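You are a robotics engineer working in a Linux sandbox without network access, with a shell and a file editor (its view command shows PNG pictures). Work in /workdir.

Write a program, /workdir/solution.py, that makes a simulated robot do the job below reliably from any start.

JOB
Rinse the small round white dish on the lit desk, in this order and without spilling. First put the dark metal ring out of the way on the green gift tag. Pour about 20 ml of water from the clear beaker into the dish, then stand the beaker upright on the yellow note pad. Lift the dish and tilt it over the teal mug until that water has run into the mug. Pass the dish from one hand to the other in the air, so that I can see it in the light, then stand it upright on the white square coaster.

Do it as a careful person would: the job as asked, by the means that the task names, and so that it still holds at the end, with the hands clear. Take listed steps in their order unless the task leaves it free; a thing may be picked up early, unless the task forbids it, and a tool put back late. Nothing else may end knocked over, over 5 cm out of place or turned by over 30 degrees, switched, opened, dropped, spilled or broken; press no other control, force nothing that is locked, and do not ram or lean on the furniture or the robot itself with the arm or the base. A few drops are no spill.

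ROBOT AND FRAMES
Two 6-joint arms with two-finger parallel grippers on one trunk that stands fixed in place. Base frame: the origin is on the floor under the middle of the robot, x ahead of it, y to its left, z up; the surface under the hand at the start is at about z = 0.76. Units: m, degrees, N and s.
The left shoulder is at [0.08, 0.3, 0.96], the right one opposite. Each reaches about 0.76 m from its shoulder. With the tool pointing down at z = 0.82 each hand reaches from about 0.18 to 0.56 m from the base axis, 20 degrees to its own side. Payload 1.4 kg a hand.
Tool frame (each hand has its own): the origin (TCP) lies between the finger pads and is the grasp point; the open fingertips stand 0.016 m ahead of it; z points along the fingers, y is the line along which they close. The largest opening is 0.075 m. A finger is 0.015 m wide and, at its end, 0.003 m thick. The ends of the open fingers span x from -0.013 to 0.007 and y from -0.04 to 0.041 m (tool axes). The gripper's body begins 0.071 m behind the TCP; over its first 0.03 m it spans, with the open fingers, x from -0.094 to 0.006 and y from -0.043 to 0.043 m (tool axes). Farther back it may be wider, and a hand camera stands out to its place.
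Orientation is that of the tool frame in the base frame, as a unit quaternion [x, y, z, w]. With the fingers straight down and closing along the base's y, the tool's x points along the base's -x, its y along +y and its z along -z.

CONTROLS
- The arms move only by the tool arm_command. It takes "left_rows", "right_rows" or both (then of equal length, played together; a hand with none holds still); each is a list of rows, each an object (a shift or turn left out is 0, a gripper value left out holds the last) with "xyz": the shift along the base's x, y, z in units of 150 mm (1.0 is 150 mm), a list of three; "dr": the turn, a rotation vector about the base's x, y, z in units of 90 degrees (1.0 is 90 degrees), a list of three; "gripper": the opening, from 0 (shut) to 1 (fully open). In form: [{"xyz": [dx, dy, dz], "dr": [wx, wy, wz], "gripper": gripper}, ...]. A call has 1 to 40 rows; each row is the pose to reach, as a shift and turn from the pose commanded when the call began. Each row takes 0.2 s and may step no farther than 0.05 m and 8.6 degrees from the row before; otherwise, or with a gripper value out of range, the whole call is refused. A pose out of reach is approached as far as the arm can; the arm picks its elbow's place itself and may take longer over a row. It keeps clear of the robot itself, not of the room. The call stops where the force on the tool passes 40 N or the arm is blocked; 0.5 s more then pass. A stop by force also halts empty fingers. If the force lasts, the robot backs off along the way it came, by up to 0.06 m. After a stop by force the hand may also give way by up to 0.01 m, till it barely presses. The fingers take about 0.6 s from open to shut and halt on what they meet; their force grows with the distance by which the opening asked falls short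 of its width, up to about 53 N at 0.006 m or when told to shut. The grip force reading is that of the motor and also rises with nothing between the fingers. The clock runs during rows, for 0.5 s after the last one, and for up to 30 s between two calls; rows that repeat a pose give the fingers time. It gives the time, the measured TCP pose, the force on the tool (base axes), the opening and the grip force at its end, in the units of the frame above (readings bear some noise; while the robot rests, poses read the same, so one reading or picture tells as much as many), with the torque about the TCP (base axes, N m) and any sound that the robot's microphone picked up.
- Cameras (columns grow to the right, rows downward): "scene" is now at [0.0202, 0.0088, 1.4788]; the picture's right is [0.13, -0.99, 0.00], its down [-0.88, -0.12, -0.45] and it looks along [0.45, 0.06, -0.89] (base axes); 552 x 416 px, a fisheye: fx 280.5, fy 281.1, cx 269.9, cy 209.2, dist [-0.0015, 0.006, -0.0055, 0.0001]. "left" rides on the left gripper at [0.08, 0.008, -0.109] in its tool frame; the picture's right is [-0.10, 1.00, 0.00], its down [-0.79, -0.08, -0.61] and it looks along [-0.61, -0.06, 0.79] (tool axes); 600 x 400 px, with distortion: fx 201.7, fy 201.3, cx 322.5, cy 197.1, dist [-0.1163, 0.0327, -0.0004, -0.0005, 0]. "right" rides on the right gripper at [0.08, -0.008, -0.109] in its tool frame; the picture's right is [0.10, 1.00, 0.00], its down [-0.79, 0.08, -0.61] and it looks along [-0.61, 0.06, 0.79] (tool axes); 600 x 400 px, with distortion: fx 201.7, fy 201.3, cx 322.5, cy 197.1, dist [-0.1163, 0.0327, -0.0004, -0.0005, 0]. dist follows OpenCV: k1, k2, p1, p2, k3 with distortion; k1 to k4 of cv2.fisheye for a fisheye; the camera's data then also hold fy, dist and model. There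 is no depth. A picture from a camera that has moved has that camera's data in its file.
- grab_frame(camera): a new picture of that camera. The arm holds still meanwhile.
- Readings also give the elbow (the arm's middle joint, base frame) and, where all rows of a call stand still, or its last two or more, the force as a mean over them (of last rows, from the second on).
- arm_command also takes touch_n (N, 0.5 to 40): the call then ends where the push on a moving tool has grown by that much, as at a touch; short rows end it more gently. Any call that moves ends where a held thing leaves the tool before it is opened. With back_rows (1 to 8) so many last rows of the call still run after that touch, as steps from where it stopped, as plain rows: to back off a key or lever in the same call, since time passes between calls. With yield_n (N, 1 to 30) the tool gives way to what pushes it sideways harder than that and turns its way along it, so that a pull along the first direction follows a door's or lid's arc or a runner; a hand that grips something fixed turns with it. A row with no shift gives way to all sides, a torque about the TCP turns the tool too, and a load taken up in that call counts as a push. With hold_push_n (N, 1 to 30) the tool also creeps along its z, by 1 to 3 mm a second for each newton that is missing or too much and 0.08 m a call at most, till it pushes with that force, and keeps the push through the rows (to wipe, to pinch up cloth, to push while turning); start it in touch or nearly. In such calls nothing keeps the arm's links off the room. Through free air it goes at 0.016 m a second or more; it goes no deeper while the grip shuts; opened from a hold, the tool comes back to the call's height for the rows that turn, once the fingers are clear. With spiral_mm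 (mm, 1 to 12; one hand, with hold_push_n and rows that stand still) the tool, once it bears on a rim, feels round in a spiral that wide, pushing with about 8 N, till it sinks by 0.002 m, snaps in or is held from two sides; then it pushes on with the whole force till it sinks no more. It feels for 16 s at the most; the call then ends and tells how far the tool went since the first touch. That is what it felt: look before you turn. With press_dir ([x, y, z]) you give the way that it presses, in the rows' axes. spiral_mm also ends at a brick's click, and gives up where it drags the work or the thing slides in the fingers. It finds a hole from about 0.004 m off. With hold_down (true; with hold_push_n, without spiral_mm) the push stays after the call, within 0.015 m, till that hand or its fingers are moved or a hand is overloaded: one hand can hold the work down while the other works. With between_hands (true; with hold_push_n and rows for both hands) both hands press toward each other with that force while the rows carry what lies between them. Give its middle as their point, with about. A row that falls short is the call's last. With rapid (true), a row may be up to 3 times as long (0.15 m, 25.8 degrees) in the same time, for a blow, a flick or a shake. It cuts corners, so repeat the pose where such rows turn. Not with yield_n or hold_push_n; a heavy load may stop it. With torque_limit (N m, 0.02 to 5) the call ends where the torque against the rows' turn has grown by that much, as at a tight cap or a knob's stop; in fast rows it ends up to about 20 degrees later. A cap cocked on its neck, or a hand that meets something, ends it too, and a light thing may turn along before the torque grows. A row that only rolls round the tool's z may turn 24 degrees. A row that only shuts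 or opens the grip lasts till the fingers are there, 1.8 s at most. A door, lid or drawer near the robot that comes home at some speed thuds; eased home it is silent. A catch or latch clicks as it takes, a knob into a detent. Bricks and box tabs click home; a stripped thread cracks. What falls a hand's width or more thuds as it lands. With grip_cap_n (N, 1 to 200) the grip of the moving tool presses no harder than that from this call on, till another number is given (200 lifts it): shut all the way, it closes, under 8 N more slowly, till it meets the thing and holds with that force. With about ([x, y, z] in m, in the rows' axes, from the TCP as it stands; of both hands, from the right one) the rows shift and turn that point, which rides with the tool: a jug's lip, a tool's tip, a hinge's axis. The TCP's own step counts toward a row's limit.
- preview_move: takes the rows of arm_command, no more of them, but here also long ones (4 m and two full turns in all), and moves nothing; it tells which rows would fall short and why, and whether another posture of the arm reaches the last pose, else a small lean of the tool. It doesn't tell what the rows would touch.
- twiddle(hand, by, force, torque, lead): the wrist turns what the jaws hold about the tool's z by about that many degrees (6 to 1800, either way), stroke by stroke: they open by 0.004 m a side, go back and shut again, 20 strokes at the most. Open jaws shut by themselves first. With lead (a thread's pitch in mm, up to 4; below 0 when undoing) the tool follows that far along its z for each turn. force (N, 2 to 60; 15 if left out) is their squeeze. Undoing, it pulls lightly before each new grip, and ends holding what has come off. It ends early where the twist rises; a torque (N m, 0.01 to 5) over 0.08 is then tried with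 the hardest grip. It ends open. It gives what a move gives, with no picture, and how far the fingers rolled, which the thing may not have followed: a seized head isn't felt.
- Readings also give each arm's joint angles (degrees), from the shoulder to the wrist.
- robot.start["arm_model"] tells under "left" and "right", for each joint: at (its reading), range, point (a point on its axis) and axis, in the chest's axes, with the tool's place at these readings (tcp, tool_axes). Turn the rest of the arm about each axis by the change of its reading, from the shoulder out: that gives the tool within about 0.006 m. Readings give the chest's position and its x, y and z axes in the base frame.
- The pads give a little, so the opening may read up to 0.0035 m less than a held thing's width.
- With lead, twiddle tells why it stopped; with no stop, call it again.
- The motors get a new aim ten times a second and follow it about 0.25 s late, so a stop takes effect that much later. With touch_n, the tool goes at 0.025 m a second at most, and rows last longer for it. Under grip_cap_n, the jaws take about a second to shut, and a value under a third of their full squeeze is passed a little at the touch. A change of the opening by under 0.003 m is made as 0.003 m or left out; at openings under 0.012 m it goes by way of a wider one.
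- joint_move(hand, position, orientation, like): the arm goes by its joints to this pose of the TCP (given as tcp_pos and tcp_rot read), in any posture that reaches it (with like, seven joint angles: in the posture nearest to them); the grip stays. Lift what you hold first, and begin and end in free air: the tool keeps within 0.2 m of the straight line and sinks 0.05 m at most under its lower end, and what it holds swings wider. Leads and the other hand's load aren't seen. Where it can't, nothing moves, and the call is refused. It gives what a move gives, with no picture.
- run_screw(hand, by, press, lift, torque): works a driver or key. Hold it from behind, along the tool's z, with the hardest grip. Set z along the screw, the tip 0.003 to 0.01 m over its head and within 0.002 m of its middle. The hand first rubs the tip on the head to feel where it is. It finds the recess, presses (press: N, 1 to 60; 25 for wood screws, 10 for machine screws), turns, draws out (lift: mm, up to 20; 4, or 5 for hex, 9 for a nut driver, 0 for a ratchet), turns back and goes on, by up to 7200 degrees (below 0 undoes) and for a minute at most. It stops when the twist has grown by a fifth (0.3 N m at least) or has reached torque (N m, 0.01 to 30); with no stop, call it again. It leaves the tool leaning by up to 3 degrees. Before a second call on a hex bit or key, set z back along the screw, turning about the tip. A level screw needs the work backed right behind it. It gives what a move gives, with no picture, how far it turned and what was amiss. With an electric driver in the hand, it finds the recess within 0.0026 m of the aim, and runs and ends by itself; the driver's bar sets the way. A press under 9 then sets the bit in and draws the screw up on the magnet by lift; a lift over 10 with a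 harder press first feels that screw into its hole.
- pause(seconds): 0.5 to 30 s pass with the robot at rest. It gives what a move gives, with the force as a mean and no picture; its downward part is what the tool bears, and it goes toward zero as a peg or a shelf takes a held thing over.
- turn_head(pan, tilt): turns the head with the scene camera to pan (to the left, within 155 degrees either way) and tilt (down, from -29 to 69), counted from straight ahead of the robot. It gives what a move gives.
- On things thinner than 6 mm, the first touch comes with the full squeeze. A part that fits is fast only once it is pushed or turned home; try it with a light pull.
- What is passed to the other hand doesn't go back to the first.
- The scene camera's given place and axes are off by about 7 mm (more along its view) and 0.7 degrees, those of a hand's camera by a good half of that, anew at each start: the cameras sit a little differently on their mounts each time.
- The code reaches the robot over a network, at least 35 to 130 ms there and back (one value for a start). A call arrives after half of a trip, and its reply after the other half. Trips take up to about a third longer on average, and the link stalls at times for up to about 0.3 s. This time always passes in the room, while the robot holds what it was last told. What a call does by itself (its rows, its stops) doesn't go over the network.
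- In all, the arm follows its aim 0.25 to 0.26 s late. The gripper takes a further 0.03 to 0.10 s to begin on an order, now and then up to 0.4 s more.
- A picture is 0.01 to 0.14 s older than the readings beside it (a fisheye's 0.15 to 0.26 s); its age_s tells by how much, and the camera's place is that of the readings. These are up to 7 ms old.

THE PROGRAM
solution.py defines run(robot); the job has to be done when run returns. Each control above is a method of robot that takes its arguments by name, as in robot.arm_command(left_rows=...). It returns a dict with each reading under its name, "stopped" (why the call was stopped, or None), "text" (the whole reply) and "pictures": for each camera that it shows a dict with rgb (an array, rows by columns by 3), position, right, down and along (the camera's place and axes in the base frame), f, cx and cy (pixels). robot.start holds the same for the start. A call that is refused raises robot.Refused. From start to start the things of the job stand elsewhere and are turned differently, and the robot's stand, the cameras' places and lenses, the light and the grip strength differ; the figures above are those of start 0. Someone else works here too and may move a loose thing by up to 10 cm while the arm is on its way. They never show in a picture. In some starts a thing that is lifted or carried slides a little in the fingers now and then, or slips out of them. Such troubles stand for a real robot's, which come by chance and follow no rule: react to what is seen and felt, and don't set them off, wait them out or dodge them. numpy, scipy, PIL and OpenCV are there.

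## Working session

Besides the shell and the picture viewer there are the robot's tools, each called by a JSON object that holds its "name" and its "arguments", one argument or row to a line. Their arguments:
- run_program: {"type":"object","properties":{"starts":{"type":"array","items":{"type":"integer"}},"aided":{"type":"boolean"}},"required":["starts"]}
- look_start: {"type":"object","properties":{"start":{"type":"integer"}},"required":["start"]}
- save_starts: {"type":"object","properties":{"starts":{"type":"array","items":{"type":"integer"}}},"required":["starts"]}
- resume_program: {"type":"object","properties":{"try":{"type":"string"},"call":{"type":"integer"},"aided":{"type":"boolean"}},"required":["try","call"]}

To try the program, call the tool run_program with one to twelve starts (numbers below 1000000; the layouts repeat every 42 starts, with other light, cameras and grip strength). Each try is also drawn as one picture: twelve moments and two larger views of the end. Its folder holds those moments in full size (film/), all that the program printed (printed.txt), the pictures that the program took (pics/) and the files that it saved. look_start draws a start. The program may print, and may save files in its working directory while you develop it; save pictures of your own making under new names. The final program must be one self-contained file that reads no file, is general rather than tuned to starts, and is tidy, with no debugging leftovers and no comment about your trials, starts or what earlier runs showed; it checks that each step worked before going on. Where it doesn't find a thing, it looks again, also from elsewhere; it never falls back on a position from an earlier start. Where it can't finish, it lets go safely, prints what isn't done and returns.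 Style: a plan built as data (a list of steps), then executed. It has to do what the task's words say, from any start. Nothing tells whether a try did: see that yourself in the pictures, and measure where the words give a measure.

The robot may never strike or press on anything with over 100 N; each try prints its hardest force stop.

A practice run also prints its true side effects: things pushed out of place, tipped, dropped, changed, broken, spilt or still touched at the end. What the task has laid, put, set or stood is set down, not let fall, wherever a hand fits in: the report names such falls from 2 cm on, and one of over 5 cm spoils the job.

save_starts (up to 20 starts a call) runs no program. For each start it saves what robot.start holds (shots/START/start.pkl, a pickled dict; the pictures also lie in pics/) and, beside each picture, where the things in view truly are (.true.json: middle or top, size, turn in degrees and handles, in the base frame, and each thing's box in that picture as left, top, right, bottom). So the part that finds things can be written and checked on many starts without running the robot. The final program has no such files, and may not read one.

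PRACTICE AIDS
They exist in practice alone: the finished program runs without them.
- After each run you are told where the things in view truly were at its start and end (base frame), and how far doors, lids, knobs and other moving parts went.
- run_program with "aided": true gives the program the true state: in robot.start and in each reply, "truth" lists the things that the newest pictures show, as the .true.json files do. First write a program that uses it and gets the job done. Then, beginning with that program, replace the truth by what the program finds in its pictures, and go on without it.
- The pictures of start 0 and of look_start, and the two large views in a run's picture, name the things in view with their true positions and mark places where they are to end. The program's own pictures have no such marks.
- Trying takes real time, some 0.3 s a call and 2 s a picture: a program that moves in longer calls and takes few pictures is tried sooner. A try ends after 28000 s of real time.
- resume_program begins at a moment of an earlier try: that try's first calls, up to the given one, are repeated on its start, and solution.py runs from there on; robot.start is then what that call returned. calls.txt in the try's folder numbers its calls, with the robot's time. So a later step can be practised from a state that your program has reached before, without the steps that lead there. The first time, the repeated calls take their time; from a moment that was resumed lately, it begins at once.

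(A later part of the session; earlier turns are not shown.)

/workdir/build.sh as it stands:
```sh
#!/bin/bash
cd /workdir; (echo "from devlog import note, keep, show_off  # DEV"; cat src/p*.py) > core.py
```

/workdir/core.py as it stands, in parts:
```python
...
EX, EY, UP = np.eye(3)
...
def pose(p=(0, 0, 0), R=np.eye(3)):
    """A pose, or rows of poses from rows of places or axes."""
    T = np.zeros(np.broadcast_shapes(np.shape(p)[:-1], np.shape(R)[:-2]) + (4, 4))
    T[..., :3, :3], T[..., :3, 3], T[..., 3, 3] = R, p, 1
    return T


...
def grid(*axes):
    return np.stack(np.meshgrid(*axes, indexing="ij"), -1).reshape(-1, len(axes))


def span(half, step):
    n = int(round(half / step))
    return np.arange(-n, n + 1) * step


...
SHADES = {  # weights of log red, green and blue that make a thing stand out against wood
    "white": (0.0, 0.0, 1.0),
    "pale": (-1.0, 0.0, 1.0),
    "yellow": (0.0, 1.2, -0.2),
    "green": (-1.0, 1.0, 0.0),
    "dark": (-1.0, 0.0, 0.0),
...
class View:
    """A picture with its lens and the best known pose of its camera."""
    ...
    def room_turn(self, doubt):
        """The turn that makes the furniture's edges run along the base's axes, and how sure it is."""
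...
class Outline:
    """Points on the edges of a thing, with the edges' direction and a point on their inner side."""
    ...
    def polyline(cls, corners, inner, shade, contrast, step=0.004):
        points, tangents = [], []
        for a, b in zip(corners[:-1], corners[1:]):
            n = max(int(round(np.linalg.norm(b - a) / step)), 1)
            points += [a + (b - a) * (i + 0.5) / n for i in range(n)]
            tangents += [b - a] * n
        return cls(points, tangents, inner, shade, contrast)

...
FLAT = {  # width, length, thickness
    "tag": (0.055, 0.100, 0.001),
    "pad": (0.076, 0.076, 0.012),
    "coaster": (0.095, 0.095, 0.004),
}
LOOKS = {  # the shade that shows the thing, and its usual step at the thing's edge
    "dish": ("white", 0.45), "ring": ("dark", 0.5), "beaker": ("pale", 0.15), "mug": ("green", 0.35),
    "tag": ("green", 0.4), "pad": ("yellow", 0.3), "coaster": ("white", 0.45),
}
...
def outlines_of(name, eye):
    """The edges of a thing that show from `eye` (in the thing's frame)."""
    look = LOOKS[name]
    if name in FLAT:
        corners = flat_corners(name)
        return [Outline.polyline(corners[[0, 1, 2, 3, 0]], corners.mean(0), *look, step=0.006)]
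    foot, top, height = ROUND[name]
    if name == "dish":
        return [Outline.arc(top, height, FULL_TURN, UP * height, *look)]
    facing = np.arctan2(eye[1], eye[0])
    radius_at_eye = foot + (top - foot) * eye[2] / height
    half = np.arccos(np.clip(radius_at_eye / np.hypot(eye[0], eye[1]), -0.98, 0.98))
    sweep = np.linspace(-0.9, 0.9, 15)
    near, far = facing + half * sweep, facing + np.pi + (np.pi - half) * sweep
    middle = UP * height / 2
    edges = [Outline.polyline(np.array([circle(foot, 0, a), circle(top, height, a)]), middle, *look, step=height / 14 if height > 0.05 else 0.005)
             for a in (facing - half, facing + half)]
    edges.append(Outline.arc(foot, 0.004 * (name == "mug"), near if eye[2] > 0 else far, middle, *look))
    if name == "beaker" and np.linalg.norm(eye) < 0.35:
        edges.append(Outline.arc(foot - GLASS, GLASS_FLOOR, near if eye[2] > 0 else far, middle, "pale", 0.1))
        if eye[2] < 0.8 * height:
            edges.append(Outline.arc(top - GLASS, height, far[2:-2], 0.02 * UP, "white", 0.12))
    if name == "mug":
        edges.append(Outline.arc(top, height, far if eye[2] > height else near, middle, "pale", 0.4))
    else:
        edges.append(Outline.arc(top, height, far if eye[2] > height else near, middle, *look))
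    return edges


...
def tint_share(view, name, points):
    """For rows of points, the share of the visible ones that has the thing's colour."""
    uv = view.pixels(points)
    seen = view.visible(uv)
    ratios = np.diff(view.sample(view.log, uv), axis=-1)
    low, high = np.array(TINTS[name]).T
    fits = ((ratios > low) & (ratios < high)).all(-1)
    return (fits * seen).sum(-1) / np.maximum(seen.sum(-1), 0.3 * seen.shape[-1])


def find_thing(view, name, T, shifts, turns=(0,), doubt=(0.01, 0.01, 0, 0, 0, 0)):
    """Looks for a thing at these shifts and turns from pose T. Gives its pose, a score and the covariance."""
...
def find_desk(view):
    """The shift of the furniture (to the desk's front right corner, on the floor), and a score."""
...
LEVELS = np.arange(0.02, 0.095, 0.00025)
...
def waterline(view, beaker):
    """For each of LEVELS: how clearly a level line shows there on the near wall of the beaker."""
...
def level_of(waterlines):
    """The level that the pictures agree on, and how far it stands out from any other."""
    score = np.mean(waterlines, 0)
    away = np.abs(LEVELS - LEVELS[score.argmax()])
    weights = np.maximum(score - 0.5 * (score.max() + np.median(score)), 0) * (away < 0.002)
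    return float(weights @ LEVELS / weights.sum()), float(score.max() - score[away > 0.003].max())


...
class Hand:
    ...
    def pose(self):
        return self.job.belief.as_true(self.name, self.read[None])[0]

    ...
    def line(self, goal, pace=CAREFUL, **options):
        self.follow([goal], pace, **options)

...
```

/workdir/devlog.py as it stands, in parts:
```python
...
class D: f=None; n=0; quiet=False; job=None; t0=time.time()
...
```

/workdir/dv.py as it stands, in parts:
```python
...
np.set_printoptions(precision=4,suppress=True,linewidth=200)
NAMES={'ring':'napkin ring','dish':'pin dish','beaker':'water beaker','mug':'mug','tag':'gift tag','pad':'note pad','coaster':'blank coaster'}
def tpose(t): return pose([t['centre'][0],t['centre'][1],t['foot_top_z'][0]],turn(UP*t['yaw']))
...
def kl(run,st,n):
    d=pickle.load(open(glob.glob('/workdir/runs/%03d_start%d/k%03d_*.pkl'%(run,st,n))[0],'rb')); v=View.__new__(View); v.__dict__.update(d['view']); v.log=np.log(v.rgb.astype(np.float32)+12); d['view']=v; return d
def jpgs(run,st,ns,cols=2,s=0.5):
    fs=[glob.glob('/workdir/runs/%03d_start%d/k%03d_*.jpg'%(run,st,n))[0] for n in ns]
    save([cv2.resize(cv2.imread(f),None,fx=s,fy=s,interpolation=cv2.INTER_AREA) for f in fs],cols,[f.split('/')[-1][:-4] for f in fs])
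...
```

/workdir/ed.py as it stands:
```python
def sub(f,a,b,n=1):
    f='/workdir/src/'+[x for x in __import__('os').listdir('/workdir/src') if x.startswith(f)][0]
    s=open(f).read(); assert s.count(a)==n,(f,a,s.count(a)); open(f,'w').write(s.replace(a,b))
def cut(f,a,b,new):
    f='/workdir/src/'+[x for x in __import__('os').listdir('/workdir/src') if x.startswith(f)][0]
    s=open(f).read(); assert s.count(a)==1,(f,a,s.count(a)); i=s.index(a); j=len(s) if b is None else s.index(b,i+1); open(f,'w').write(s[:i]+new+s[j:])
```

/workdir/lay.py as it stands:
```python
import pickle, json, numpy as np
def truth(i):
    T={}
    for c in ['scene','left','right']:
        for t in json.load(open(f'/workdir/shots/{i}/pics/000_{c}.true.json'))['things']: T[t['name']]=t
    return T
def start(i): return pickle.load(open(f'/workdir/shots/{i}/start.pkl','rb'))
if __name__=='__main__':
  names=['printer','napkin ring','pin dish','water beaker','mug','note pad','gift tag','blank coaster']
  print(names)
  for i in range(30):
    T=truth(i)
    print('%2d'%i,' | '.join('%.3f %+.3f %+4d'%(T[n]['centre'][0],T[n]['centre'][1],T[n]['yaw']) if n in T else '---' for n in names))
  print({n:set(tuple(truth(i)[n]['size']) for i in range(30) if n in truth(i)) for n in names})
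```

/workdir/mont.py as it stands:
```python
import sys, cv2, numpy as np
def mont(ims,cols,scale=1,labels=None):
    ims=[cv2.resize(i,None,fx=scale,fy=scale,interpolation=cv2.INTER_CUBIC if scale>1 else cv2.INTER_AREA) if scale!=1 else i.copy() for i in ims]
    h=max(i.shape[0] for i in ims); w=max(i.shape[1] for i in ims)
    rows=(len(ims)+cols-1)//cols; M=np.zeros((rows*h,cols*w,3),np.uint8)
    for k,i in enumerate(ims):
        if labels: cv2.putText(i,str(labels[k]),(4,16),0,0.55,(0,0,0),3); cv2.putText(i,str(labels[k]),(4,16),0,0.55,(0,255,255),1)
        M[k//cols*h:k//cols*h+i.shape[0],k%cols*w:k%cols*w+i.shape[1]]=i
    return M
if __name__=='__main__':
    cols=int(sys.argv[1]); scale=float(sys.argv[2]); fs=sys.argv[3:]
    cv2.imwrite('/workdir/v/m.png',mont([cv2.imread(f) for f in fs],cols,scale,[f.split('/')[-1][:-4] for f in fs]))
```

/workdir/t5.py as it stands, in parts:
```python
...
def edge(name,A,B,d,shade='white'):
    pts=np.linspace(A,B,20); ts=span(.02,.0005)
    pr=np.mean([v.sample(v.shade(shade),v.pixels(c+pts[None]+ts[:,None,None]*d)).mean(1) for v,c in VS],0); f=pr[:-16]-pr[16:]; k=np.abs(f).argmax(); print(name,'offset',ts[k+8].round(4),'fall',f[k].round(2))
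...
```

View /workdir/runs/016_start22/film.png

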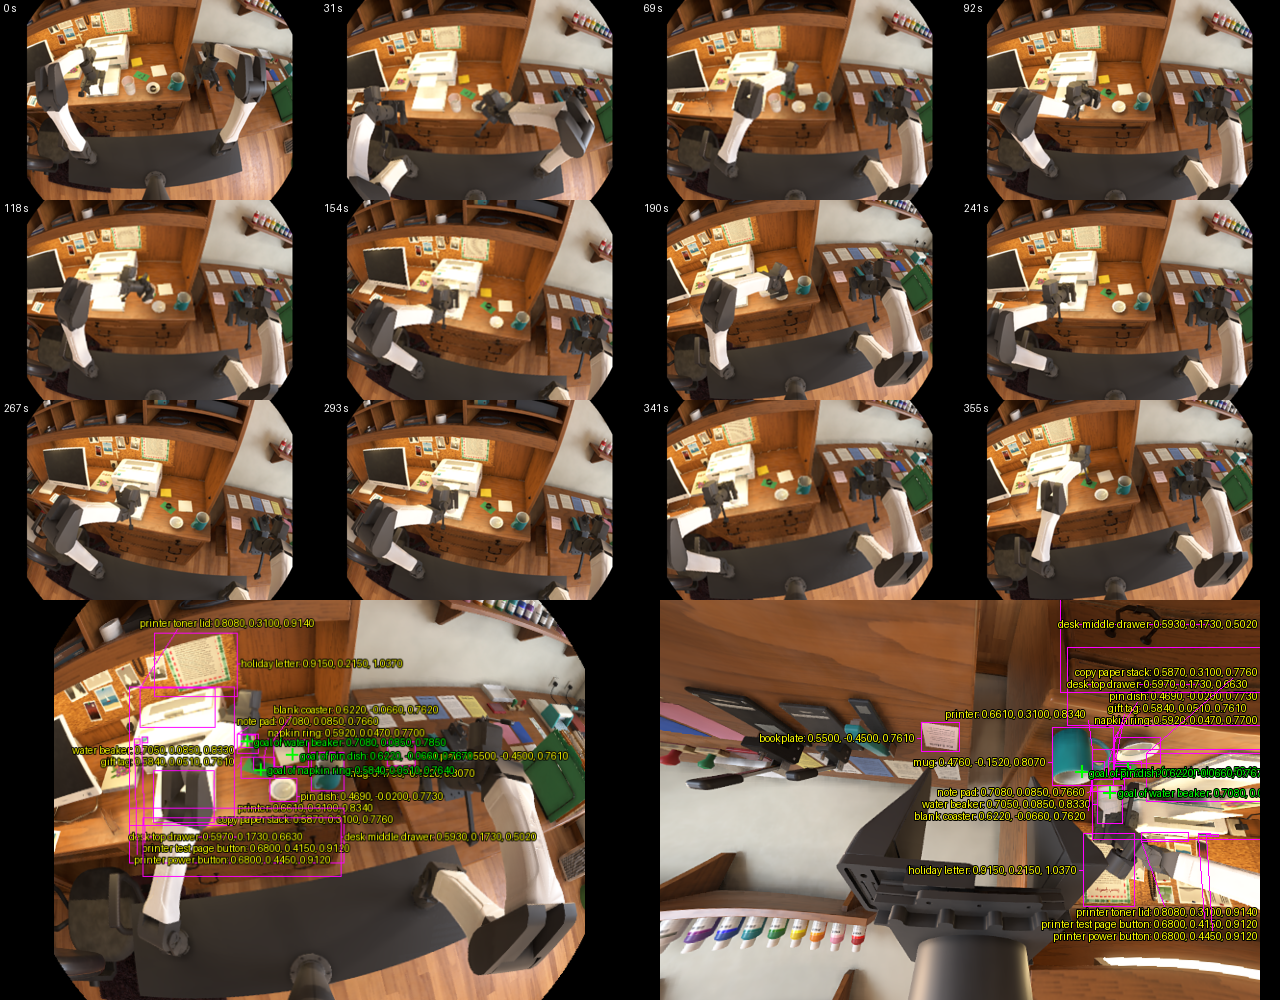

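```bash
cd /workdir && awk '/===== 5/,0' runs/016_start22/log.txt | grep -vE "^path|^desk" | cut -c1-170 | head -90
```

```text
===== 5 stand the beaker on the note pad
survey mug score 0.81  [ 0.485  -0.1662  0.76  ] [ 1. -0.]
survey dish score 1.00  [ 0.4627 -0.019   0.76  ] [-1. -2.]
survey ring score 0.76 hidden [0.5616 0.0228 0.76  ] [-26. -24.]
MOVED ring
survey pad score 0.96 hidden [0.7057 0.0857 0.76  ] [ 4. -1.]
survey tag score 0.00 hidden [ 0.6187 -0.0273  0.76  ] [ 40. -81.]
survey coaster score 1.00  [ 0.6171 -0.0648  0.76  ] [ 1. -0.]
  > k120_scene
set down beaker [-0.0008 -0.0012  0.012 ] 0.0
drive left 225.0 to [0.7018 0.0862 0.8782] off [-1.2 -1.8  4.6] [-0.4 -0.1 -0.3] bias [-0.15  0.67 -0.44 -0.34 -0.07 -0.17] gap 0.0689
  > k121_left_held
held left beaker score 0.70 moved [ 0.4 -0.1  0.5] [ 0.1  0.2 -0.1] gap 0.0689
look left turn [-0.12 -0.3   0.02] sd [0.18 0.23 0.28] doubt 0.6 True
  > k122_left_pad
spot left pad score 1.00 off [4.3 0.2 2.1] sd [0.7 0.2 0.3]
drive left 227.7 to [0.7034 0.0862 0.8468] off [-1.   1.4 -1.9] [0.2 0.6 0. ] bias [-0.1   0.59 -0.31 -0.76 -0.03 -0.16] gap 0.0689
  > k123_left_held
held left beaker score 0.79 moved [0. 0. 0.] [0. 0. 0.] gap 0.0689
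look left turn [ 0.16 -0.02 -0.3 ] sd [0.15 0.22 0.31] doubt 0.6 True
  > k124_left_pad
spot left pad score 0.76 off [-16.1  -3.2   0. ] sd [0.4 0.2 0.2]
moved pad
SETBACK stand the beaker on the note pad the pad is not where it was
drive left 229.9 to [0.7018 0.088  0.8768] off [ 2.1 -0.1 -2.4] [ 0.   0.  -0.1] bias [-0.1   0.02  0.47 -0.92  0.05 -0.07] gap 0.0689
drive left 238.9 to [0.4543 0.2529 0.9168] off [-3.4  1.2 -3.4] [ 0.3  0.9 -0.2] bias [ 0.03  0.14  0.3  -1.4   0.22  0.16] gap 0.0689
survey mug score 0.84  [ 0.4837 -0.1659  0.76  ] [-1.  0.]
survey dish score 1.00  [ 0.4616 -0.0185  0.76  ] [-2. -1.]
survey ring score 1.00  [0.5857 0.0492 0.761 ] [24. 26.]
MOVED ring
survey pad score 1.00  [0.7016 0.0868 0.76  ] [14.  3.]
MOVED pad
survey tag score 1.00  [0.5783 0.0524 0.76  ] [-0. -1.]
survey coaster score 1.00  [ 0.6157 -0.0643  0.76  ] [-0.  0.]
  > k125_scene
survey mug score 0.83  [ 0.4838 -0.1657  0.76  ] [-0.  0.]
survey dish score 1.00  [ 0.4616 -0.0184  0.76  ] [-2. -1.]
survey ring score 1.00  [0.5858 0.0492 0.761 ] [0. 0.]
survey pad score 0.98  [0.7016 0.0868 0.76  ] [-0.  0.]
survey tag score 1.00  [0.5783 0.0524 0.76  ] [-0. -1.]
survey coaster score 1.00  [ 0.6158 -0.0643  0.76  ] [-0.  0.]
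  > k126_scene
set down beaker [-0.0008 -0.0012  0.012 ] 0.0
drive left 250.1 to [0.7012 0.0861 0.8788] off [ 2.  -2.9  6.8] [-0.9 -1.3  0.1] bias [-0.06  0.44  0.17 -0.79  0.18 -0.1 ] gap 0.0689
  > k127_left_held
held left beaker score 0.69 moved [0. 0. 0.] [0. 0. 0.] gap 0.0689
look left turn [-0.01 -0.26 -0.08] sd [0.18 0.23 0.29] doubt 0.6 True
  > k128_left_pad
spot left pad score 1.00 off [ 2.1  0.4 -0. ] sd [0.7 0.2 0.3]
drive left 253.1 to [0.7023 0.0863 0.8468] off [-1.5 -0.8 -2.4] [0.2 0.4 0.1] bias [-0.14  0.28  0.31 -1.09  0.06 -0.21] gap 0.0689
  > k129_left_held
held left beaker score 0.81 moved [0. 0. 0.] [0. 0. 0.] gap 0.0689
look left turn [-0.02 -0.02 -0.2 ] sd [0.17 0.2  0.29] doubt 0.6 True
  > k130_left_pad
spot left pad score 0.75 off [-16.3  -3.2   0.2] sd [0.4 0.2 0.2]
moved pad
SETBACK stand the beaker on the note pad the pad is not where it was
drive left 255.2 to [0.7006 0.0858 0.8768] off [ 0.7  0.  -4.5] [ 0.1  0.3 -0. ] bias [-0.14 -0.24  0.85 -1.3   0.11 -0.18] gap 0.0689
drive left 264.5 to [0.454  0.2532 0.9168] off [-1.1  0.  -2.9] [ 0.   0.1 -0.2] bias [-0.14 -0.33  0.46 -0.8   0.22 -0.07] gap 0.0689
survey mug score 0.84  [ 0.4861 -0.1665  0.76  ] [ 2. -1.]
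survey dish score 1.00  [ 0.4639 -0.0186  0.76  ] [ 1. -1.]
survey ring score 1.00  [0.5876 0.0482 0.761 ] [ 2. -1.]
survey pad score 0.90  [0.7044 0.0874 0.76  ] [18.  4.]
MOVED pad
survey tag score 1.00  [0.5805 0.0522 0.76  ] [ 2. -1.]
survey coaster score 1.00  [ 0.6184 -0.0647  0.76  ] [ 2. -0.]
  > k131_scene
survey mug score 0.84  [ 0.486  -0.1665  0.76  ] [ 2. -1.]
survey dish score 1.00  [ 0.4639 -0.0186  0.76  ] [ 1. -1.]
survey ring score 1.00  [0.5875 0.0484 0.761 ] [ 2. -1.]
survey pad score 0.90  [0.7044 0.0875 0.76  ] [-0.  0.]
survey tag score 1.00  [0.5805 0.0522 0.76  ] [ 2. -1.]
survey coaster score 1.00  [ 0.6184 -0.0647  0.76  ] [ 2. -0.]
  > k132_scene
set down beaker [-0.0008 -0.0012  0.012 ] 0.0
drive left 275.6 to [0.704  0.0867 0.8788] off [ 3.1 -0.7 10.4] [-0.9 -1.4  0.1] bias [-0.09  0.11  0.5  -0.37  0.27 -0.2 ] gap 0.0689
  > k133_left_held
held left beaker score 0.71 moved [0. 0. 0.] [0. 0. 0.] gap 0.0689
look left turn [-0.16 -0.38 -0.03] sd [0.21 0.26 0.3 ] doubt 0.6 True
  > k134_left_pad
spot left pad score 1.00 off [-0.3 -1.   0.1] sd [0.8 0.3 0.4]
drive left 278.8 to [0.7039 0.086  0.8468] off [-2.3  0.6  0.6] [ 0.2  0.4 -0.2] bias [-0.1   0.53 -0.1  -0.43  0.36 -0.09] gap 0.0689
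  > k135_left_held
held left beaker score 0.81 moved [0. 0. 0.] [0. 0. 0.] gap 0.0689
look left turn [ 0.11  0.19 -0.08] sd [0.17 0.2  0.29] doubt 0.6 True
  > k136_left_pad
spot left pad score 0.77 off [-17.1  -4.8  -0.1] sd [0.3 0.1 0.2]
moved pad
SETBACK stand the beaker on the note pad the pad is not where it was
drive left 281.0 to [0.7012 0.0869 0.8768] off [ 0.5  0.  -3.8] [ 0.2  0.2 -0. ] bias [-0.1   0.13  0.26 -0.53  0.35 -0.02] gap 0.0689
```

```bash
cd /workdir && python -c "
from dv import *
jpgs(16,22,[120,122,124,130],2,0.6)"; grep -E "gauge" runs/016_start22/log.txt | head -30 | tr '\n' ' '
```

```text
  > k030_gauge   > k034_gauge   > k038_gauge   > k042_gauge   > k048_gauge   > k052_gauge   > k056_gauge   > k060_gauge   > k066_gauge   > k070_gauge   > k074_gauge   > k082_gauge   > k086_gauge   > k090_gauge   > k094_gauge   > k100_gauge   > k104_gauge   > k111_gauge   > k118_gauge 
```

View /workdir/v/m.png

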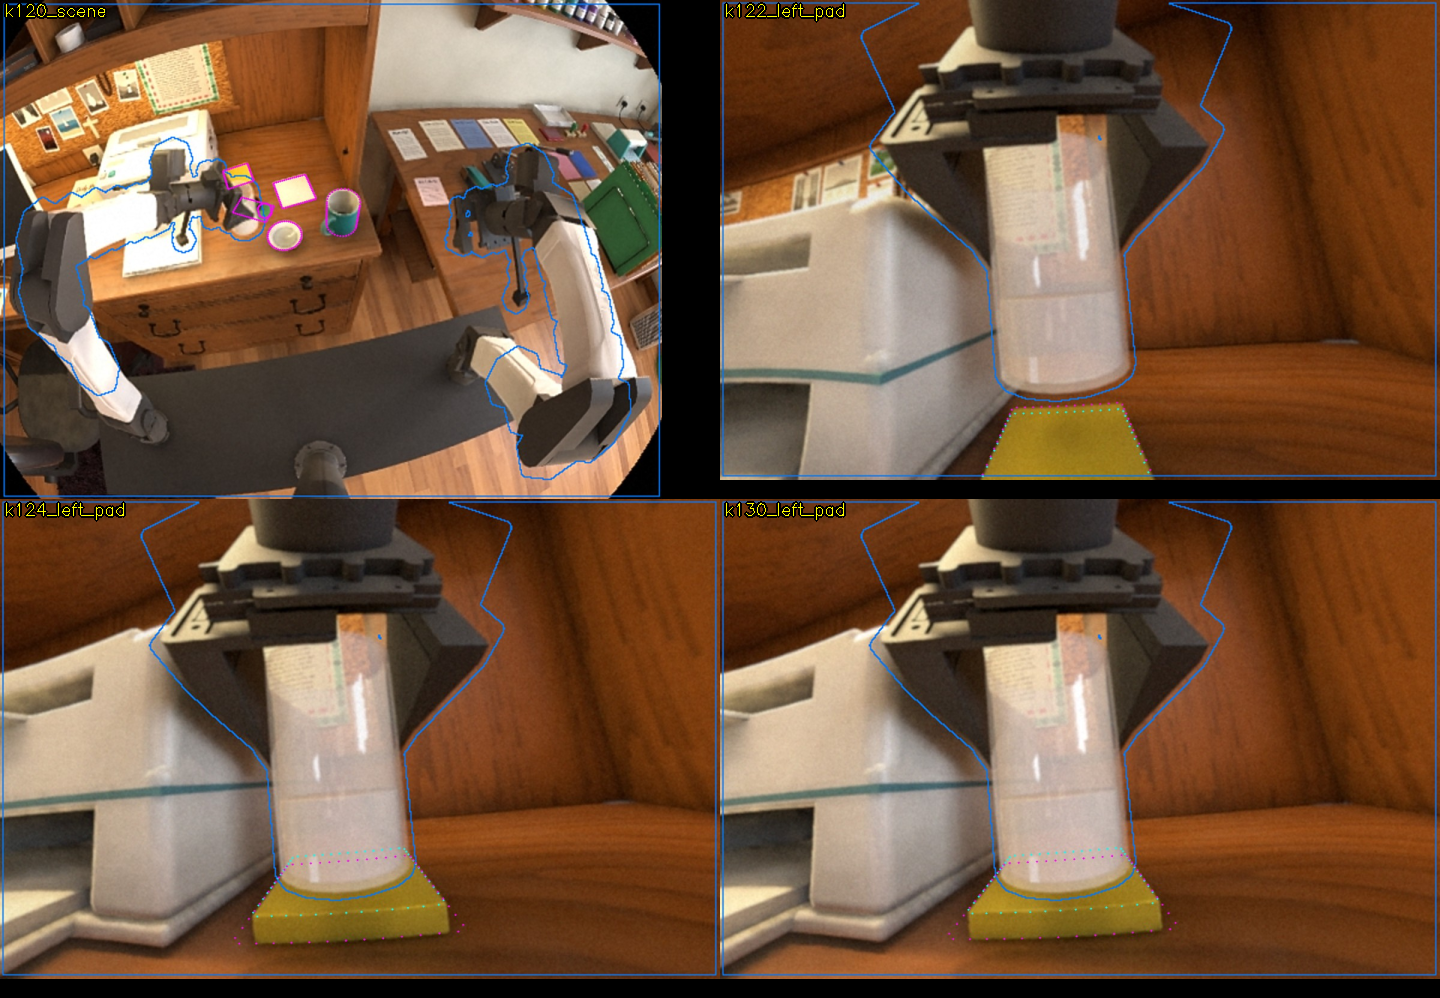

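```bash
cd /workdir && python -c "
from dv import *
jpgs(16,22,[30,34,38,42,82,100],2,0.55)"; awk '/===== 4/,/===== 5/' runs/016_start22/log.txt | grep -vE "^path|^drive|^look|  >|^pool" | cut -c1-150 | sed -n 30,100p
```

```text
survey coaster score 1.00  [ 0.6157 -0.0644  0.76  ] [-0.  0.]
pour plan left -80.0 50.0
held left beaker score 0.43 moved [0. 0. 0.] [0. 0. 0.] gap 0.0689
spot left dish score 0.60 off [2.2 4.9 1.9] sd [0.4 1.6 0.9]
spot left dish score 0.60 off [-0.1  3.6  2.1] sd [0.4 1.6 0.9]
LEVEL 44.8 margin 0.06 ml 123.5 pool 0.0
held left beaker score 0.43 moved [0. 0. 0.] [0. 0. 0.] gap 0.0689
spot left dish score 0.64 off [0.7 4.1 3. ] sd [0.7 2.2 1.2]
spot left dish score 0.63 off [0.7 4.3 2.6] sd [0.7 2.1 1.2]
LEVEL 44.9 margin 0.13 ml 123.8 pool 0.0
held left beaker score 0.54 moved [0. 0. 0.] [0. 0. 0.] gap 0.0689
spot left dish score 0.99 off [ 1.3 -1.9  0.2] sd [0.2 0.9 0.5]
spot left dish score 0.99 off [ 0.3 -1.  -0.2] sd [0.2 0.9 0.5]
LEVEL 45.1 margin 0.18 ml 124.4 pool 0.0
held left beaker score 0.49 moved [0. 0. 0.] [0. 0. 0.] gap 0.0689
spot left dish score 0.46 off [-4.7 19.1  6.1] sd [1. 3. 1.]
moved dish
spot left dish score 0.49 off [2.2 9.6 3.8] sd [1.1 3.3 1.1]
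LEVEL 45.2 margin 0.20 ml 124.5 pool 0.0
SETBACK pour 20 ml into the dish the water's level doesn't show
desk [ 0.3966 -0.2488  0.0023] fit 0.83 [-0.6411  0.8252 -0.0979]
survey mug score 0.78  [ 0.4825 -0.1661  0.76  ] [-2. -0.]
survey dish score 1.00  [ 0.4608 -0.0187  0.76  ] [ 6. -7.]
survey ring score 1.00  [0.5849 0.0483 0.761 ] [-3.  1.]
survey pad score 0.96  [0.7008 0.0866 0.76  ] [-1. -0.]
survey tag score 1.00  [0.5772 0.0521 0.76  ] [-2. -2.]
survey coaster score 1.00  [ 0.6146 -0.0646  0.76  ] [-1. -0.]
survey mug score 0.81  [ 0.4826 -0.1661  0.76  ] [-2. -0.]
survey dish score 1.00  [ 0.4608 -0.0187  0.76  ] [ 6. -7.]
survey ring score 1.00  [0.5849 0.0484 0.761 ] [-3.  1.]
survey pad score 0.96  [0.7009 0.0865 0.76  ] [-1. -0.]
survey tag score 1.00  [0.5772 0.0522 0.76  ] [-2. -2.]
survey coaster score 1.00  [ 0.6146 -0.0646  0.76  ] [-1. -0.]
pour plan left -80.0 50.0
held left beaker score 0.44 moved [0. 0. 0.] [0. 0. 0.] gap 0.0689
spot left dish score 0.67 off [ 6.  -6.3 -1.2] sd [0.4 1.5 0.9]
moved dish
spot left dish score 0.66 off [ 0.1 -0.7 -0.5] sd [0.4 1.6 0.9]
LEVEL 45.1 margin 0.11 ml 124.4 pool 0.0
held left beaker score 0.43 moved [0. 0. 0.] [0. 0. 0.] gap 0.0689
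spot left dish score 0.68 off [2.  1.9 1.1] sd [0.8 2.7 1.4]
spot left dish score 0.67 off [1.6 4.5 2.3] sd [0.7 2.5 1.3]
LEVEL 45.1 margin 0.07 ml 124.4 pool 0.0
held left beaker score 0.52 moved [0. 0. 0.] [0. 0. 0.] gap 0.0689
spot left dish score 0.98 off [ 2.3 -2.  -0.9] sd [0.2 0.9 0.5]
spot left dish score 0.99 off [ 0.5 -1.3 -0.8] sd [0.2 0.9 0.5]
LEVEL 45.0 margin 0.14 ml 124.0 pool 0.0
held left beaker score 0.50 moved [0. 0. 0.] [0. 0. 0.] gap 0.0689
spot left dish score 0.46 off [-4.5 18.9  5.7] sd [1. 3. 1.]
moved dish
spot left dish score 0.46 off [2.2 9.5 3.7] sd [1.  3.1 1. ]
LEVEL 45.1 margin 0.16 ml 124.3 pool 0.0
SETBACK pour 20 ml into the dish the water's level doesn't show
desk [ 0.3927 -0.2501  0.0003] fit 0.79 [-0.8109  0.7536 -0.1038]
survey mug score 0.81  [ 0.4858 -0.1669  0.76  ] [ 2. -1.]
survey dish score 1.00  [ 0.4636 -0.0186  0.76  ] [ 9. -9.]
MOVED dish
survey ring score 1.00  [0.5876 0.0487 0.761 ] [-1.  2.]
survey pad score 1.00  [0.7041 0.0875 0.76  ] [2. 1.]
survey tag score 1.02  [0.5803 0.0525 0.76  ] [ 1. -1.]
survey coaster score 1.00  [ 0.6182 -0.0647  0.76  ] [ 2. -0.]
survey mug score 0.79  [ 0.4857 -0.1667  0.76  ] [ 1. -1.]
survey dish score 1.00  [ 0.4636 -0.0186  0.76  ] [-0. -0.]
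survey ring score 1.00  [0.5876 0.0487 0.761 ] [-0.  2.]
survey pad score 1.00  [0.7042 0.0875 0.76  ] [2. 1.]
survey tag score 1.00  [0.5803 0.0524 0.76  ] [ 1. -1.]
survey coaster score 1.00  [ 0.6182 -0.0647  0.76  ] [ 2. -0.]
pour plan left -80.0 50.0
held left beaker score 0.48 moved [0. 0. 0.] [0. 0. 0.] gap 0.0689
spot left dish score 0.66 off [-2.3  1.9 -0.5] sd [0.4 1.5 0.8]
spot left dish score 0.64 off [-0.3  0.9  0.4] sd [0.4 1.5 0.9]
```

View /workdir/v/m.png

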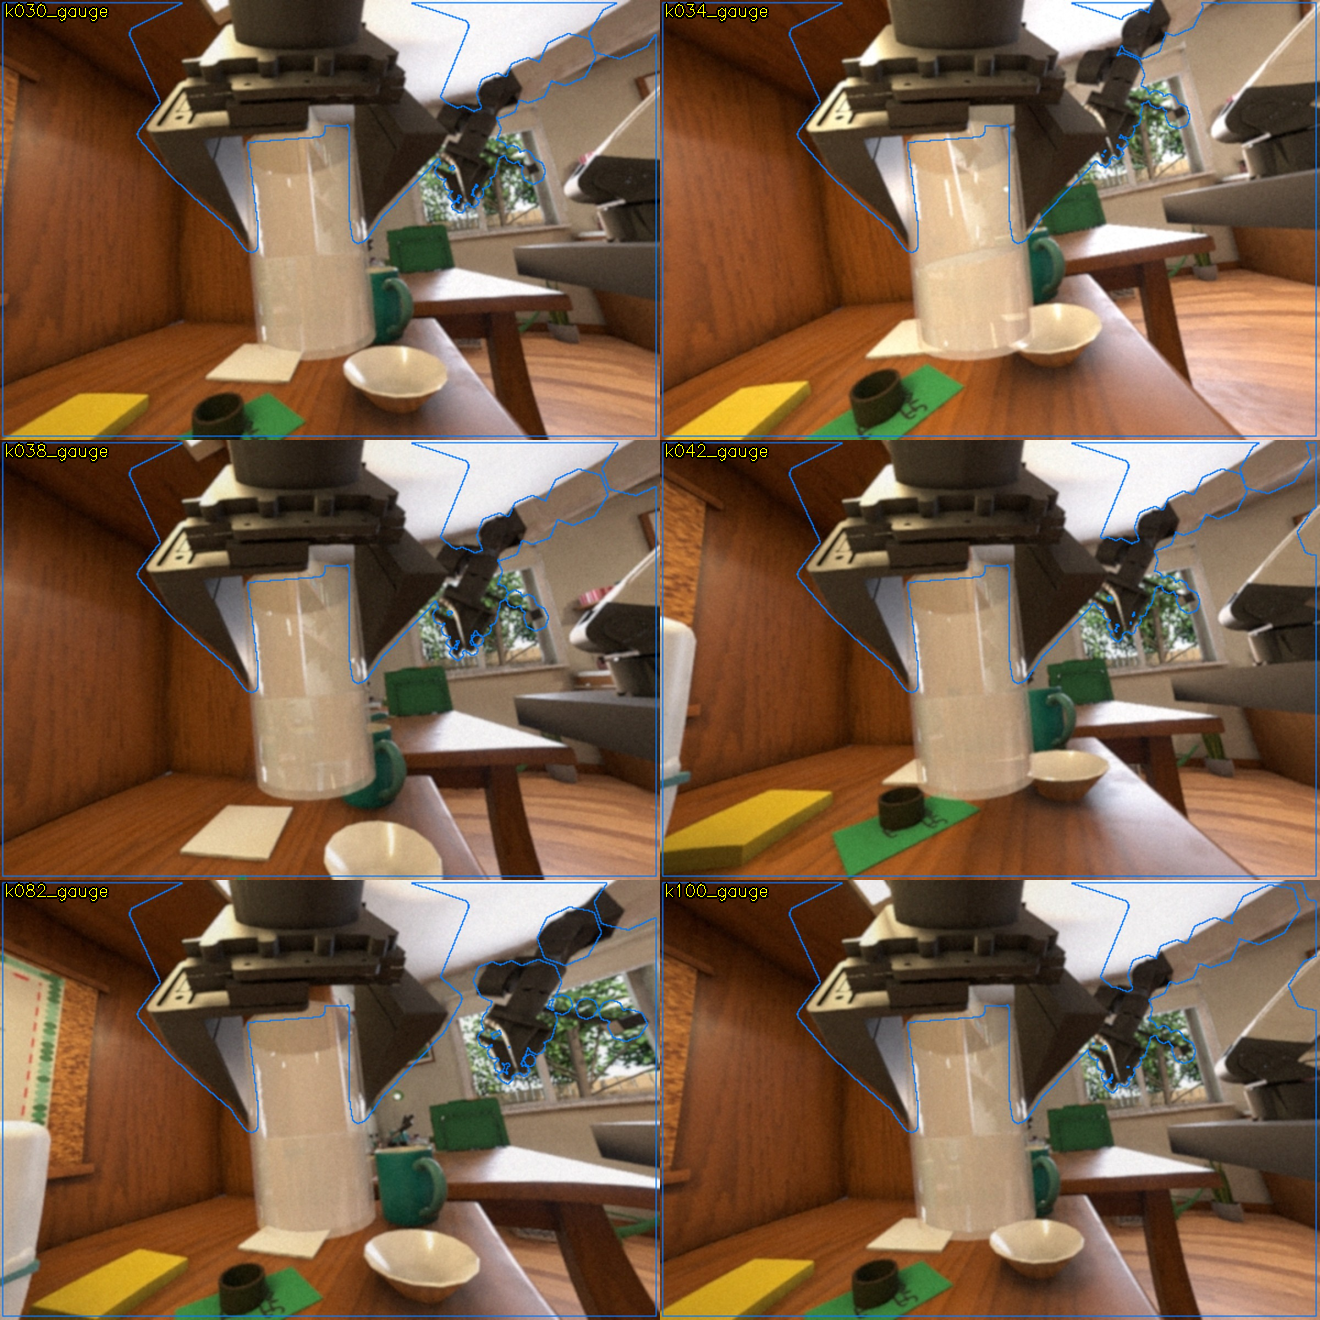

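```bash
cd /workdir && cat > t27.py <<'E'
from dv import *
import sys,re,devlog; devlog.D.quiet=True
import matplotlib; matplotlib.use('Agg'); import matplotlib.pyplot as plt
runs=[tuple(map(int,a.split(':'))) for a in sys.argv[1:]]
fig,ax=plt.subplots(len(runs),1,figsize=(12,2.2*len(runs)))
for a,(r,st) in zip(ax,runs):
    fs=sorted(glob.glob('runs/%03d_start%d/k*.pkl'%(r,st))); g=0; first=True
    for f in fs:
        n=int(f.split('/k')[1][:3]); tag=f.split('/k')[1][4:-4]
        if not(tag.endswith('beaker') or tag=='gauge' or tag.endswith('held')): continue
        d=kl(r,st,n); v=d['view']; h=d['hand']
        if tag.endswith('beaker'): B=d['items'][1][1]
        elif h['load'][0]!='beaker': continue
        elif tag=='gauge': B=h['pose']@h['load'][1]; g+=1
        elif first: first=False; v.pose=h['pose']@h['mount']; B=h['pose']@d['items'][1][1]
        else: continue
        w=waterline(v,B); l,m=level_of([w]); print(r,st,n,tag,'%.1f %.2f'%(l*1000,m)); a.plot(LEVELS*1000,w,label='%d %s'%(n,tag))
        if g>=(4 if st==22 else 2): break
    a.legend(fontsize=6); a.set_title(str(st))
plt.tight_layout(); plt.savefig('v/m.png',dpi=90)
E
python t27.py 16:22 16:3 16:8 16:11
```

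```text
Traceback (most recent call last):
  File "/workdir/t27.py", line 3, in <module>
    import matplotlib; matplotlib.use('Agg'); import matplotlib.pyplot as plt
    ^^^^^^^^^^^^^^^^^
ModuleNotFoundError: No module named 'matplotlib'
```

```bash
cd /workdir && cat >> dv.py <<'E'
def plot(curves,x,w=1000,h=220,lo=0,hi=1.6,title=''):
    im=np.full((h,w,3),255,np.uint8); cols=[(200,0,0),(0,150,0),(0,0,220),(0,150,200),(200,0,200),(100,100,100),(0,0,0),(200,200,0)]
    X=(x-x[0])/(x[-1]-x[0])*(w-1)
    for t in np.arange(np.ceil(x[0]/10)*10,x[-1],10): u=int((t-x[0])/(x[-1]-x[0])*(w-1)); cv2.line(im,(u,0),(u,h),(220,220,220)); cv2.putText(im,'%d'%t,(u,h-3),0,.35,(0,0,0))
    for i,(l,c) in enumerate(curves):
        cv2.polylines(im,[np.int32(np.c_[X,h-(c-lo)/(hi-lo)*h])],False,cols[i%8],1,cv2.LINE_AA); cv2.putText(im,l,(5,26+12*i),0,.38,cols[i%8])
    cv2.putText(im,title,(5,12),0,.45,(0,0,0)); return im
E
cat > t27.py <<'E'
from dv import *
import sys,re,devlog; devlog.D.quiet=True
runs=[tuple(map(int,a.split(':'))) for a in sys.argv[1:]]; ims=[]
for (r,st) in runs:
    fs=sorted(glob.glob('runs/%03d_start%d/k*.pkl'%(r,st))); g=0; first=True; C=[]
    for f in fs:
        n=int(f.split('/k')[1][:3]); tag=f.split('/k')[1][4:-4]
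        if not(tag.endswith('beaker') or tag=='gauge' or tag.endswith('held')): continue
        d=kl(r,st,n); v=d['view']; h=d['hand']
        if tag.endswith('beaker'): B=d['items'][1][1]
        elif h['load'][0]!='beaker': continue
        elif tag=='gauge': B=h['pose']@h['load'][1]; g+=1
        elif first: first=False; v.pose=h['pose']@h['mount']; B=h['pose']@d['items'][1][1]
        else: continue
        w=waterline(v,B); l,m=level_of([w]); C.append(('%d %s %.1f %.2f'%(n,tag,l*1000,m),w))
        if g>=(4 if st==22 else 2): break
    ims.append(plot(C,LEVELS*1000,title=str(st)))
cv2.imwrite('v/m.png',np.vstack(ims))
E
python t27.py 16:22 16:3 16:8 16:11
```

```text
(no output)
```

View /workdir/v/m.png

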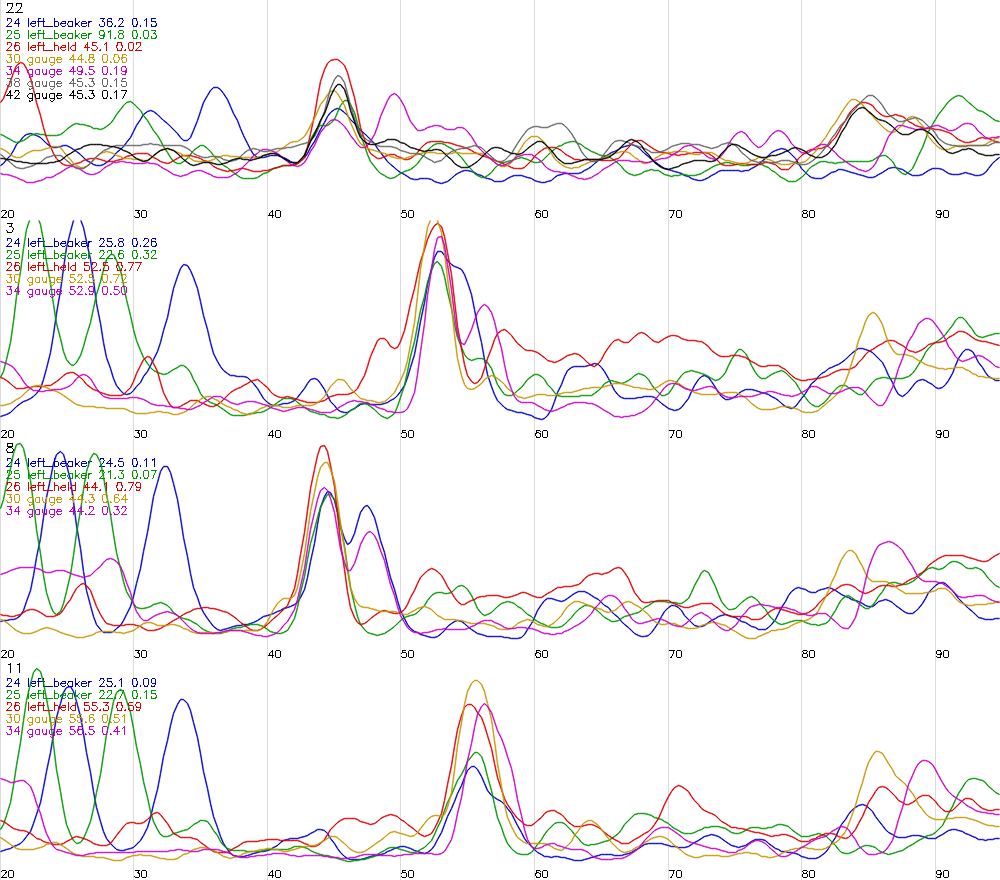

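```bash
cd /workdir && cat > t28.py <<'E'
from dv import *
import devlog; devlog.D.quiet=True
E={n:[] for n in FLAT}
for i in range(30):
    v=View(start(i)['pictures']['scene']); T=truth(i); R,_=v.room_turn(1.0); v.pose[:3,:3]=R@v.pose[:3,:3]
    c,fit=find_desk(v); D=tpose(T['pin dish'])[:3,3]; v.pose[:3,3]+=D-[.073,.228,.76]-c
    near=grid(span(.012,.002),span(.012,.002),[0])
    for n in FLAT:
        if NAMES[n] not in T: continue
        P=tpose(T[NAMES[n]]); f,s,_=find_thing(v,n,P,near,(0,),(.01,.01,0,0,0,8))
        if s>.5: E[n].append([*((f-P)[:2,3]*1000),s])
for n,e in E.items(): e=np.array(e); print(n,len(e),e.mean(0),e.std(0),e.min(0))
for r,st,n in ((16,22,124),(16,22,122),(16,22,130)):
    d=kl(r,st,n); name,P=d['items'][0]; f,s,_=find_thing(d['view'],name,P,grid(span(.021,.0015),span(.021,.0015),span(.004,.004)),(-4,0,4),(.008,.008,.008,0,0,3)); print(n,(f-P)[:3,3]*1000,s)
for st in (3,8,11):
  for f in sorted(glob.glob('runs/016_start%d/k*.pkl'%st)):
    if f[:-4].split('_')[-1] not in FLAT: continue
    n=int(f.split('/k')[1][:3]); d=kl(16,st,n); name,P=d['items'][0]; f,s,_=find_thing(d['view'],name,P,grid(span(.021,.0015),span(.021,.0015),span(.004,.004)),(-4,0,4),(.008,.008,.008,0,0,3)); print(st,n,name,((f-P)[:3,3]*1000).round(1),'%.2f'%s)
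E
python t28.py
python - <<'E'
from ed import *
sub('p3','''        return [Outline.polyline(corners[[0, 1, 2, 3, 0]], corners.mean(0), *look, step=0.006)]
''','''        edge = Outline.polyline(corners[[0, 1, 2, 3, 0]], corners.mean(0), *look, step=0.006)
        facing_eye = ((eye - edge.points) * np.cross(edge.tangents, UP)).sum(1) > 0
        edge.points[facing_eye, 2] = 0
        return [edge]
''')
E
./build.sh; echo AFTER; python t28.py
```

```text
tag 30 [-1.0049  0.7237  0.9991] [1.8074 1.1053 0.0036] [-8.9066 -0.3227  0.9808]
pad 30 [-0.8897  0.4556  0.9814] [1.2269 0.8804 0.0418] [-4.6081 -1.1507  0.776 ]
coaster 30 [-1.9898  1.0659  0.986 ] [1.4388 1.9886 0.0461] [-7.4651 -0.0096  0.7821]
124 [-16.0989  -3.2153   0.0449] 0.7557224035263062
122 [4.2798 0.2152 2.0869] 1.0
130 [-16.2778  -3.2094   0.2038] 0.7475285530090332
3 18 tag [ 1.1 -2.4  2.5] 1.00
3 20 tag [-0.9 -0.4  0.8] 1.00
3 50 pad [-1.3  0.1  0.5] 1.00
3 52 pad [-0.5 -2.   0.3] 0.84
3 72 coaster [ 1.7 -0.5 -0.2] 1.00
3 74 coaster [ 0.5 -0.1 -0.3] 1.00
8 18 tag [-0.4  1.1  0.3] 1.00
8 20 tag [-0.4  0.3  0. ] 1.00
8 50 pad [-0.1  0.7  0.3] 1.00
8 52 pad [-0.3  0.2  0.6] 1.00
8 72 coaster [ 1.2  1.4 -0.9] 1.00
8 74 coaster [ 0.7  0.5 -0.4] 1.00
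11 18 tag [ 3.1 -3.1  0.5] 1.00
11 20 tag [-0.7 -0.1  0.7] 0.88
11 50 pad [ 1.9 -2.5 -0.5] 0.94
11 52 pad [ 1.1 -0.6 -0.1] 1.03
11 72 coaster [1.1 2.5 1. ] 1.00
11 74 coaster [-0.1 -0.2 -1. ] 0.88
AFTER
tag 30 [-0.5718  0.7604  0.9991] [1.7668 1.0696 0.0036] [-8.2618 -0.1764  0.9808]
pad 30 [4.6104 1.3197 0.8004] [1.5957 0.7179 0.0828] [-0.4473 -0.2104  0.697 ]
coaster 30 [-0.0847  0.8531  0.9924] [1.4211 1.9141 0.0383] [-5.8847 -0.1977  0.7865]
124 [-16.4472  -3.2949   0.0527] 0.5987681909040972
122 [4.2798 0.2152 2.0869] 1.0
130 [-17.4476  -3.4335   0.1992] 0.6693702879406157
3 18 tag [ 2.4 -1.5  2. ] 1.00
3 20 tag [1.  0.9 0.4] 1.00
3 50 pad [ 0.  -0.8 -0.3] 1.00
3 52 pad [ 1.3 -2.4  0.2] 0.87
3 72 coaster [ 5.5 -0.4 -0.6] 0.84
3 74 coaster [ 5.1 -0.1 -0.3] 1.00
8 18 tag [ 0.5  0.5 -0. ] 1.00
8 20 tag [ 0.8 -0.5 -0.2] 1.00
8 50 pad [0.2 0.7 0.2] 1.00
8 52 pad [1.6 0.2 0.6] 1.00
8 72 coaster [ 0.9 -0.4 -0.9] 1.00
8 74 coaster [ 0.3 -1.9 -0.4] 1.03
11 18 tag [ 5.9 -4.2 -0.5] 0.98
11 20 tag [ 4.7 -2.1 -0.4] 0.92
11 50 pad [ 2.1 -2.5 -0.6] 1.00
11 52 pad [ 3.  -0.6 -0.1] 1.00
11 72 coaster [4.5 3.8 0.7] 1.02
11 74 coaster [ 4.   1.4 -1.1] 0.88
```

```bash
cd /workdir && python - <<'E'
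from dv import *
T=truth(0)
for n in FLAT: print(T[NAMES[n]])
E
cat > t29.py <<'E'
from dv import *
import devlog; devlog.D.quiet=True
V=[]
for i in range(30):
    v=View(start(i)['pictures']['scene']); T=truth(i); R,_=v.room_turn(1.0); v.pose[:3,:3]=R@v.pose[:3,:3]
    c,fit=find_desk(v); D=tpose(T['pin dish'])[:3,3]; v.pose[:3,3]+=D-[.073,.228,.76]-c; V.append((v,T))
near=grid(span(.012,.002),span(.012,.002),[0])
for sh,ct in (((-1,1,0),.25),((-1,1.3,-.3),.3),((-.7,1.3,-.3),.3),((-1,1.6,-.6),.3)):
    SHADES['yellow']=sh; LOOKS['pad']=('yellow',ct); e=[]
    for v,T in V:
        v._shades={}; P=tpose(T[NAMES['pad']]); f,s,_=find_thing(v,'pad',P,near,(0,),(.01,.01,0,0,0,8)); e.append([*((f-P)[:2,3]*1000),s])
    e=np.array(e); print(sh,e.mean(0),e.std(0),e.min(0))
    out=''
    for r,st,n in ((16,22,124),(16,22,122),(16,22,130),(16,3,50),(16,3,52),(16,8,50),(16,8,52),(16,11,50),(16,11,52)):
        d=kl(r,st,n); name,P=d['items'][0]; f,s,_=find_thing(d['view'],name,P,grid(span(.021,.0015),span(.021,.0015),span(.004,.004)),(-4,0,4),(.008,.008,.008,0,0,3)); out+=' %s %.2f'%(((f-P)[:2,3]*1000).round(0),s)
    print(out)
E
python - <<'E'
from ed import *
sub('p5','np.maximum(seen.sum(-1), 0.3 * seen.shape[-1])','np.maximum(seen.sum(-1), 0.12 * seen.shape[-1])')
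E
./build.sh; python t29.py
```

```text
{'name': 'gift tag', 'centre': [0.699, 0.128, 0.761], 'size': [0.055, 0.1, 0.001], 'yaw': -168.0, 'tilt': 0, 'foot_top_z': [0.76, 0.761], 'box': [473, 274, 525, 292]}
{'name': 'note pad', 'centre': [0.565, 0.165, 0.766], 'size': [0.076, 0.076, 0.012], 'yaw': -90.0, 'tilt': 0, 'foot_top_z': [0.76, 0.772], 'box': [526, 231, 605, 263]}
{'name': 'blank coaster', 'centre': [0.679, -0.014, 0.762], 'size': [0.095, 0.095, 0.004], 'yaw': 77.0, 'tilt': 0, 'foot_top_z': [0.76, 0.764], 'box': [448, 264, 479, 290]}
(-1, 1, 0) [0.9057 1.0346 0.7403] [1.7347 0.6843 0.1151] [-4.9072  0.1337  0.6069]
 [1. 0.] 0.90 [4. 0.] 0.89 [ 9. -1.] 0.77 [ 0. -1.] 1.00 [ 1. -2.] 1.00 [-0.  1.] 0.97 [1. 0.] 0.93 [ 2. -2.] 0.97 [ 3. -1.] 0.98
(-1, 1.3, -0.3) [1.1579 0.2865 0.7491] [1.4101 1.3687 0.1063] [-2.8923 -1.6916  0.5788]
 [ 0. -0.] 0.92 [ 3. -0.] 0.99 [ 1. -0.] 0.75 [-2.  0.] 1.00 [-0. -2.] 0.93 [-1.  1.] 0.94 [-0.  0.] 0.89 [ 1. -2.] 0.97 [ 1. -0.] 0.88
(-0.7, 1.3, -0.3) [1.5831 0.7316 0.8277] [1.6315 0.8289 0.0862] [-3.5716 -0.3695  0.6784]
 [1. 0.] 1.00 [4. 0.] 1.00 [8. 5.] 0.83 [-1. -0.] 1.00 [ 1. -2.] 1.00 [-1.  1.] 1.00 [1. 0.] 1.00 [ 1. -2.] 0.97 [ 2. -1.] 1.03
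(-1, 1.6, -0.6) [ 3.2003 -0.4962  0.6487] [2.0784 3.1365 0.0655] [-1.4121 -4.5381  0.5299]
 [-1. -1.] 0.96 [ 2. -0.] 0.91 [ 0. -1.] 0.82 [-2.  1.] 1.00 [-1. -2.] 0.86 [-2.  1.] 0.91 [-1.  1.] 1.00 [ 0. -2.] 0.96 [ 0. -0.] 1.00
```

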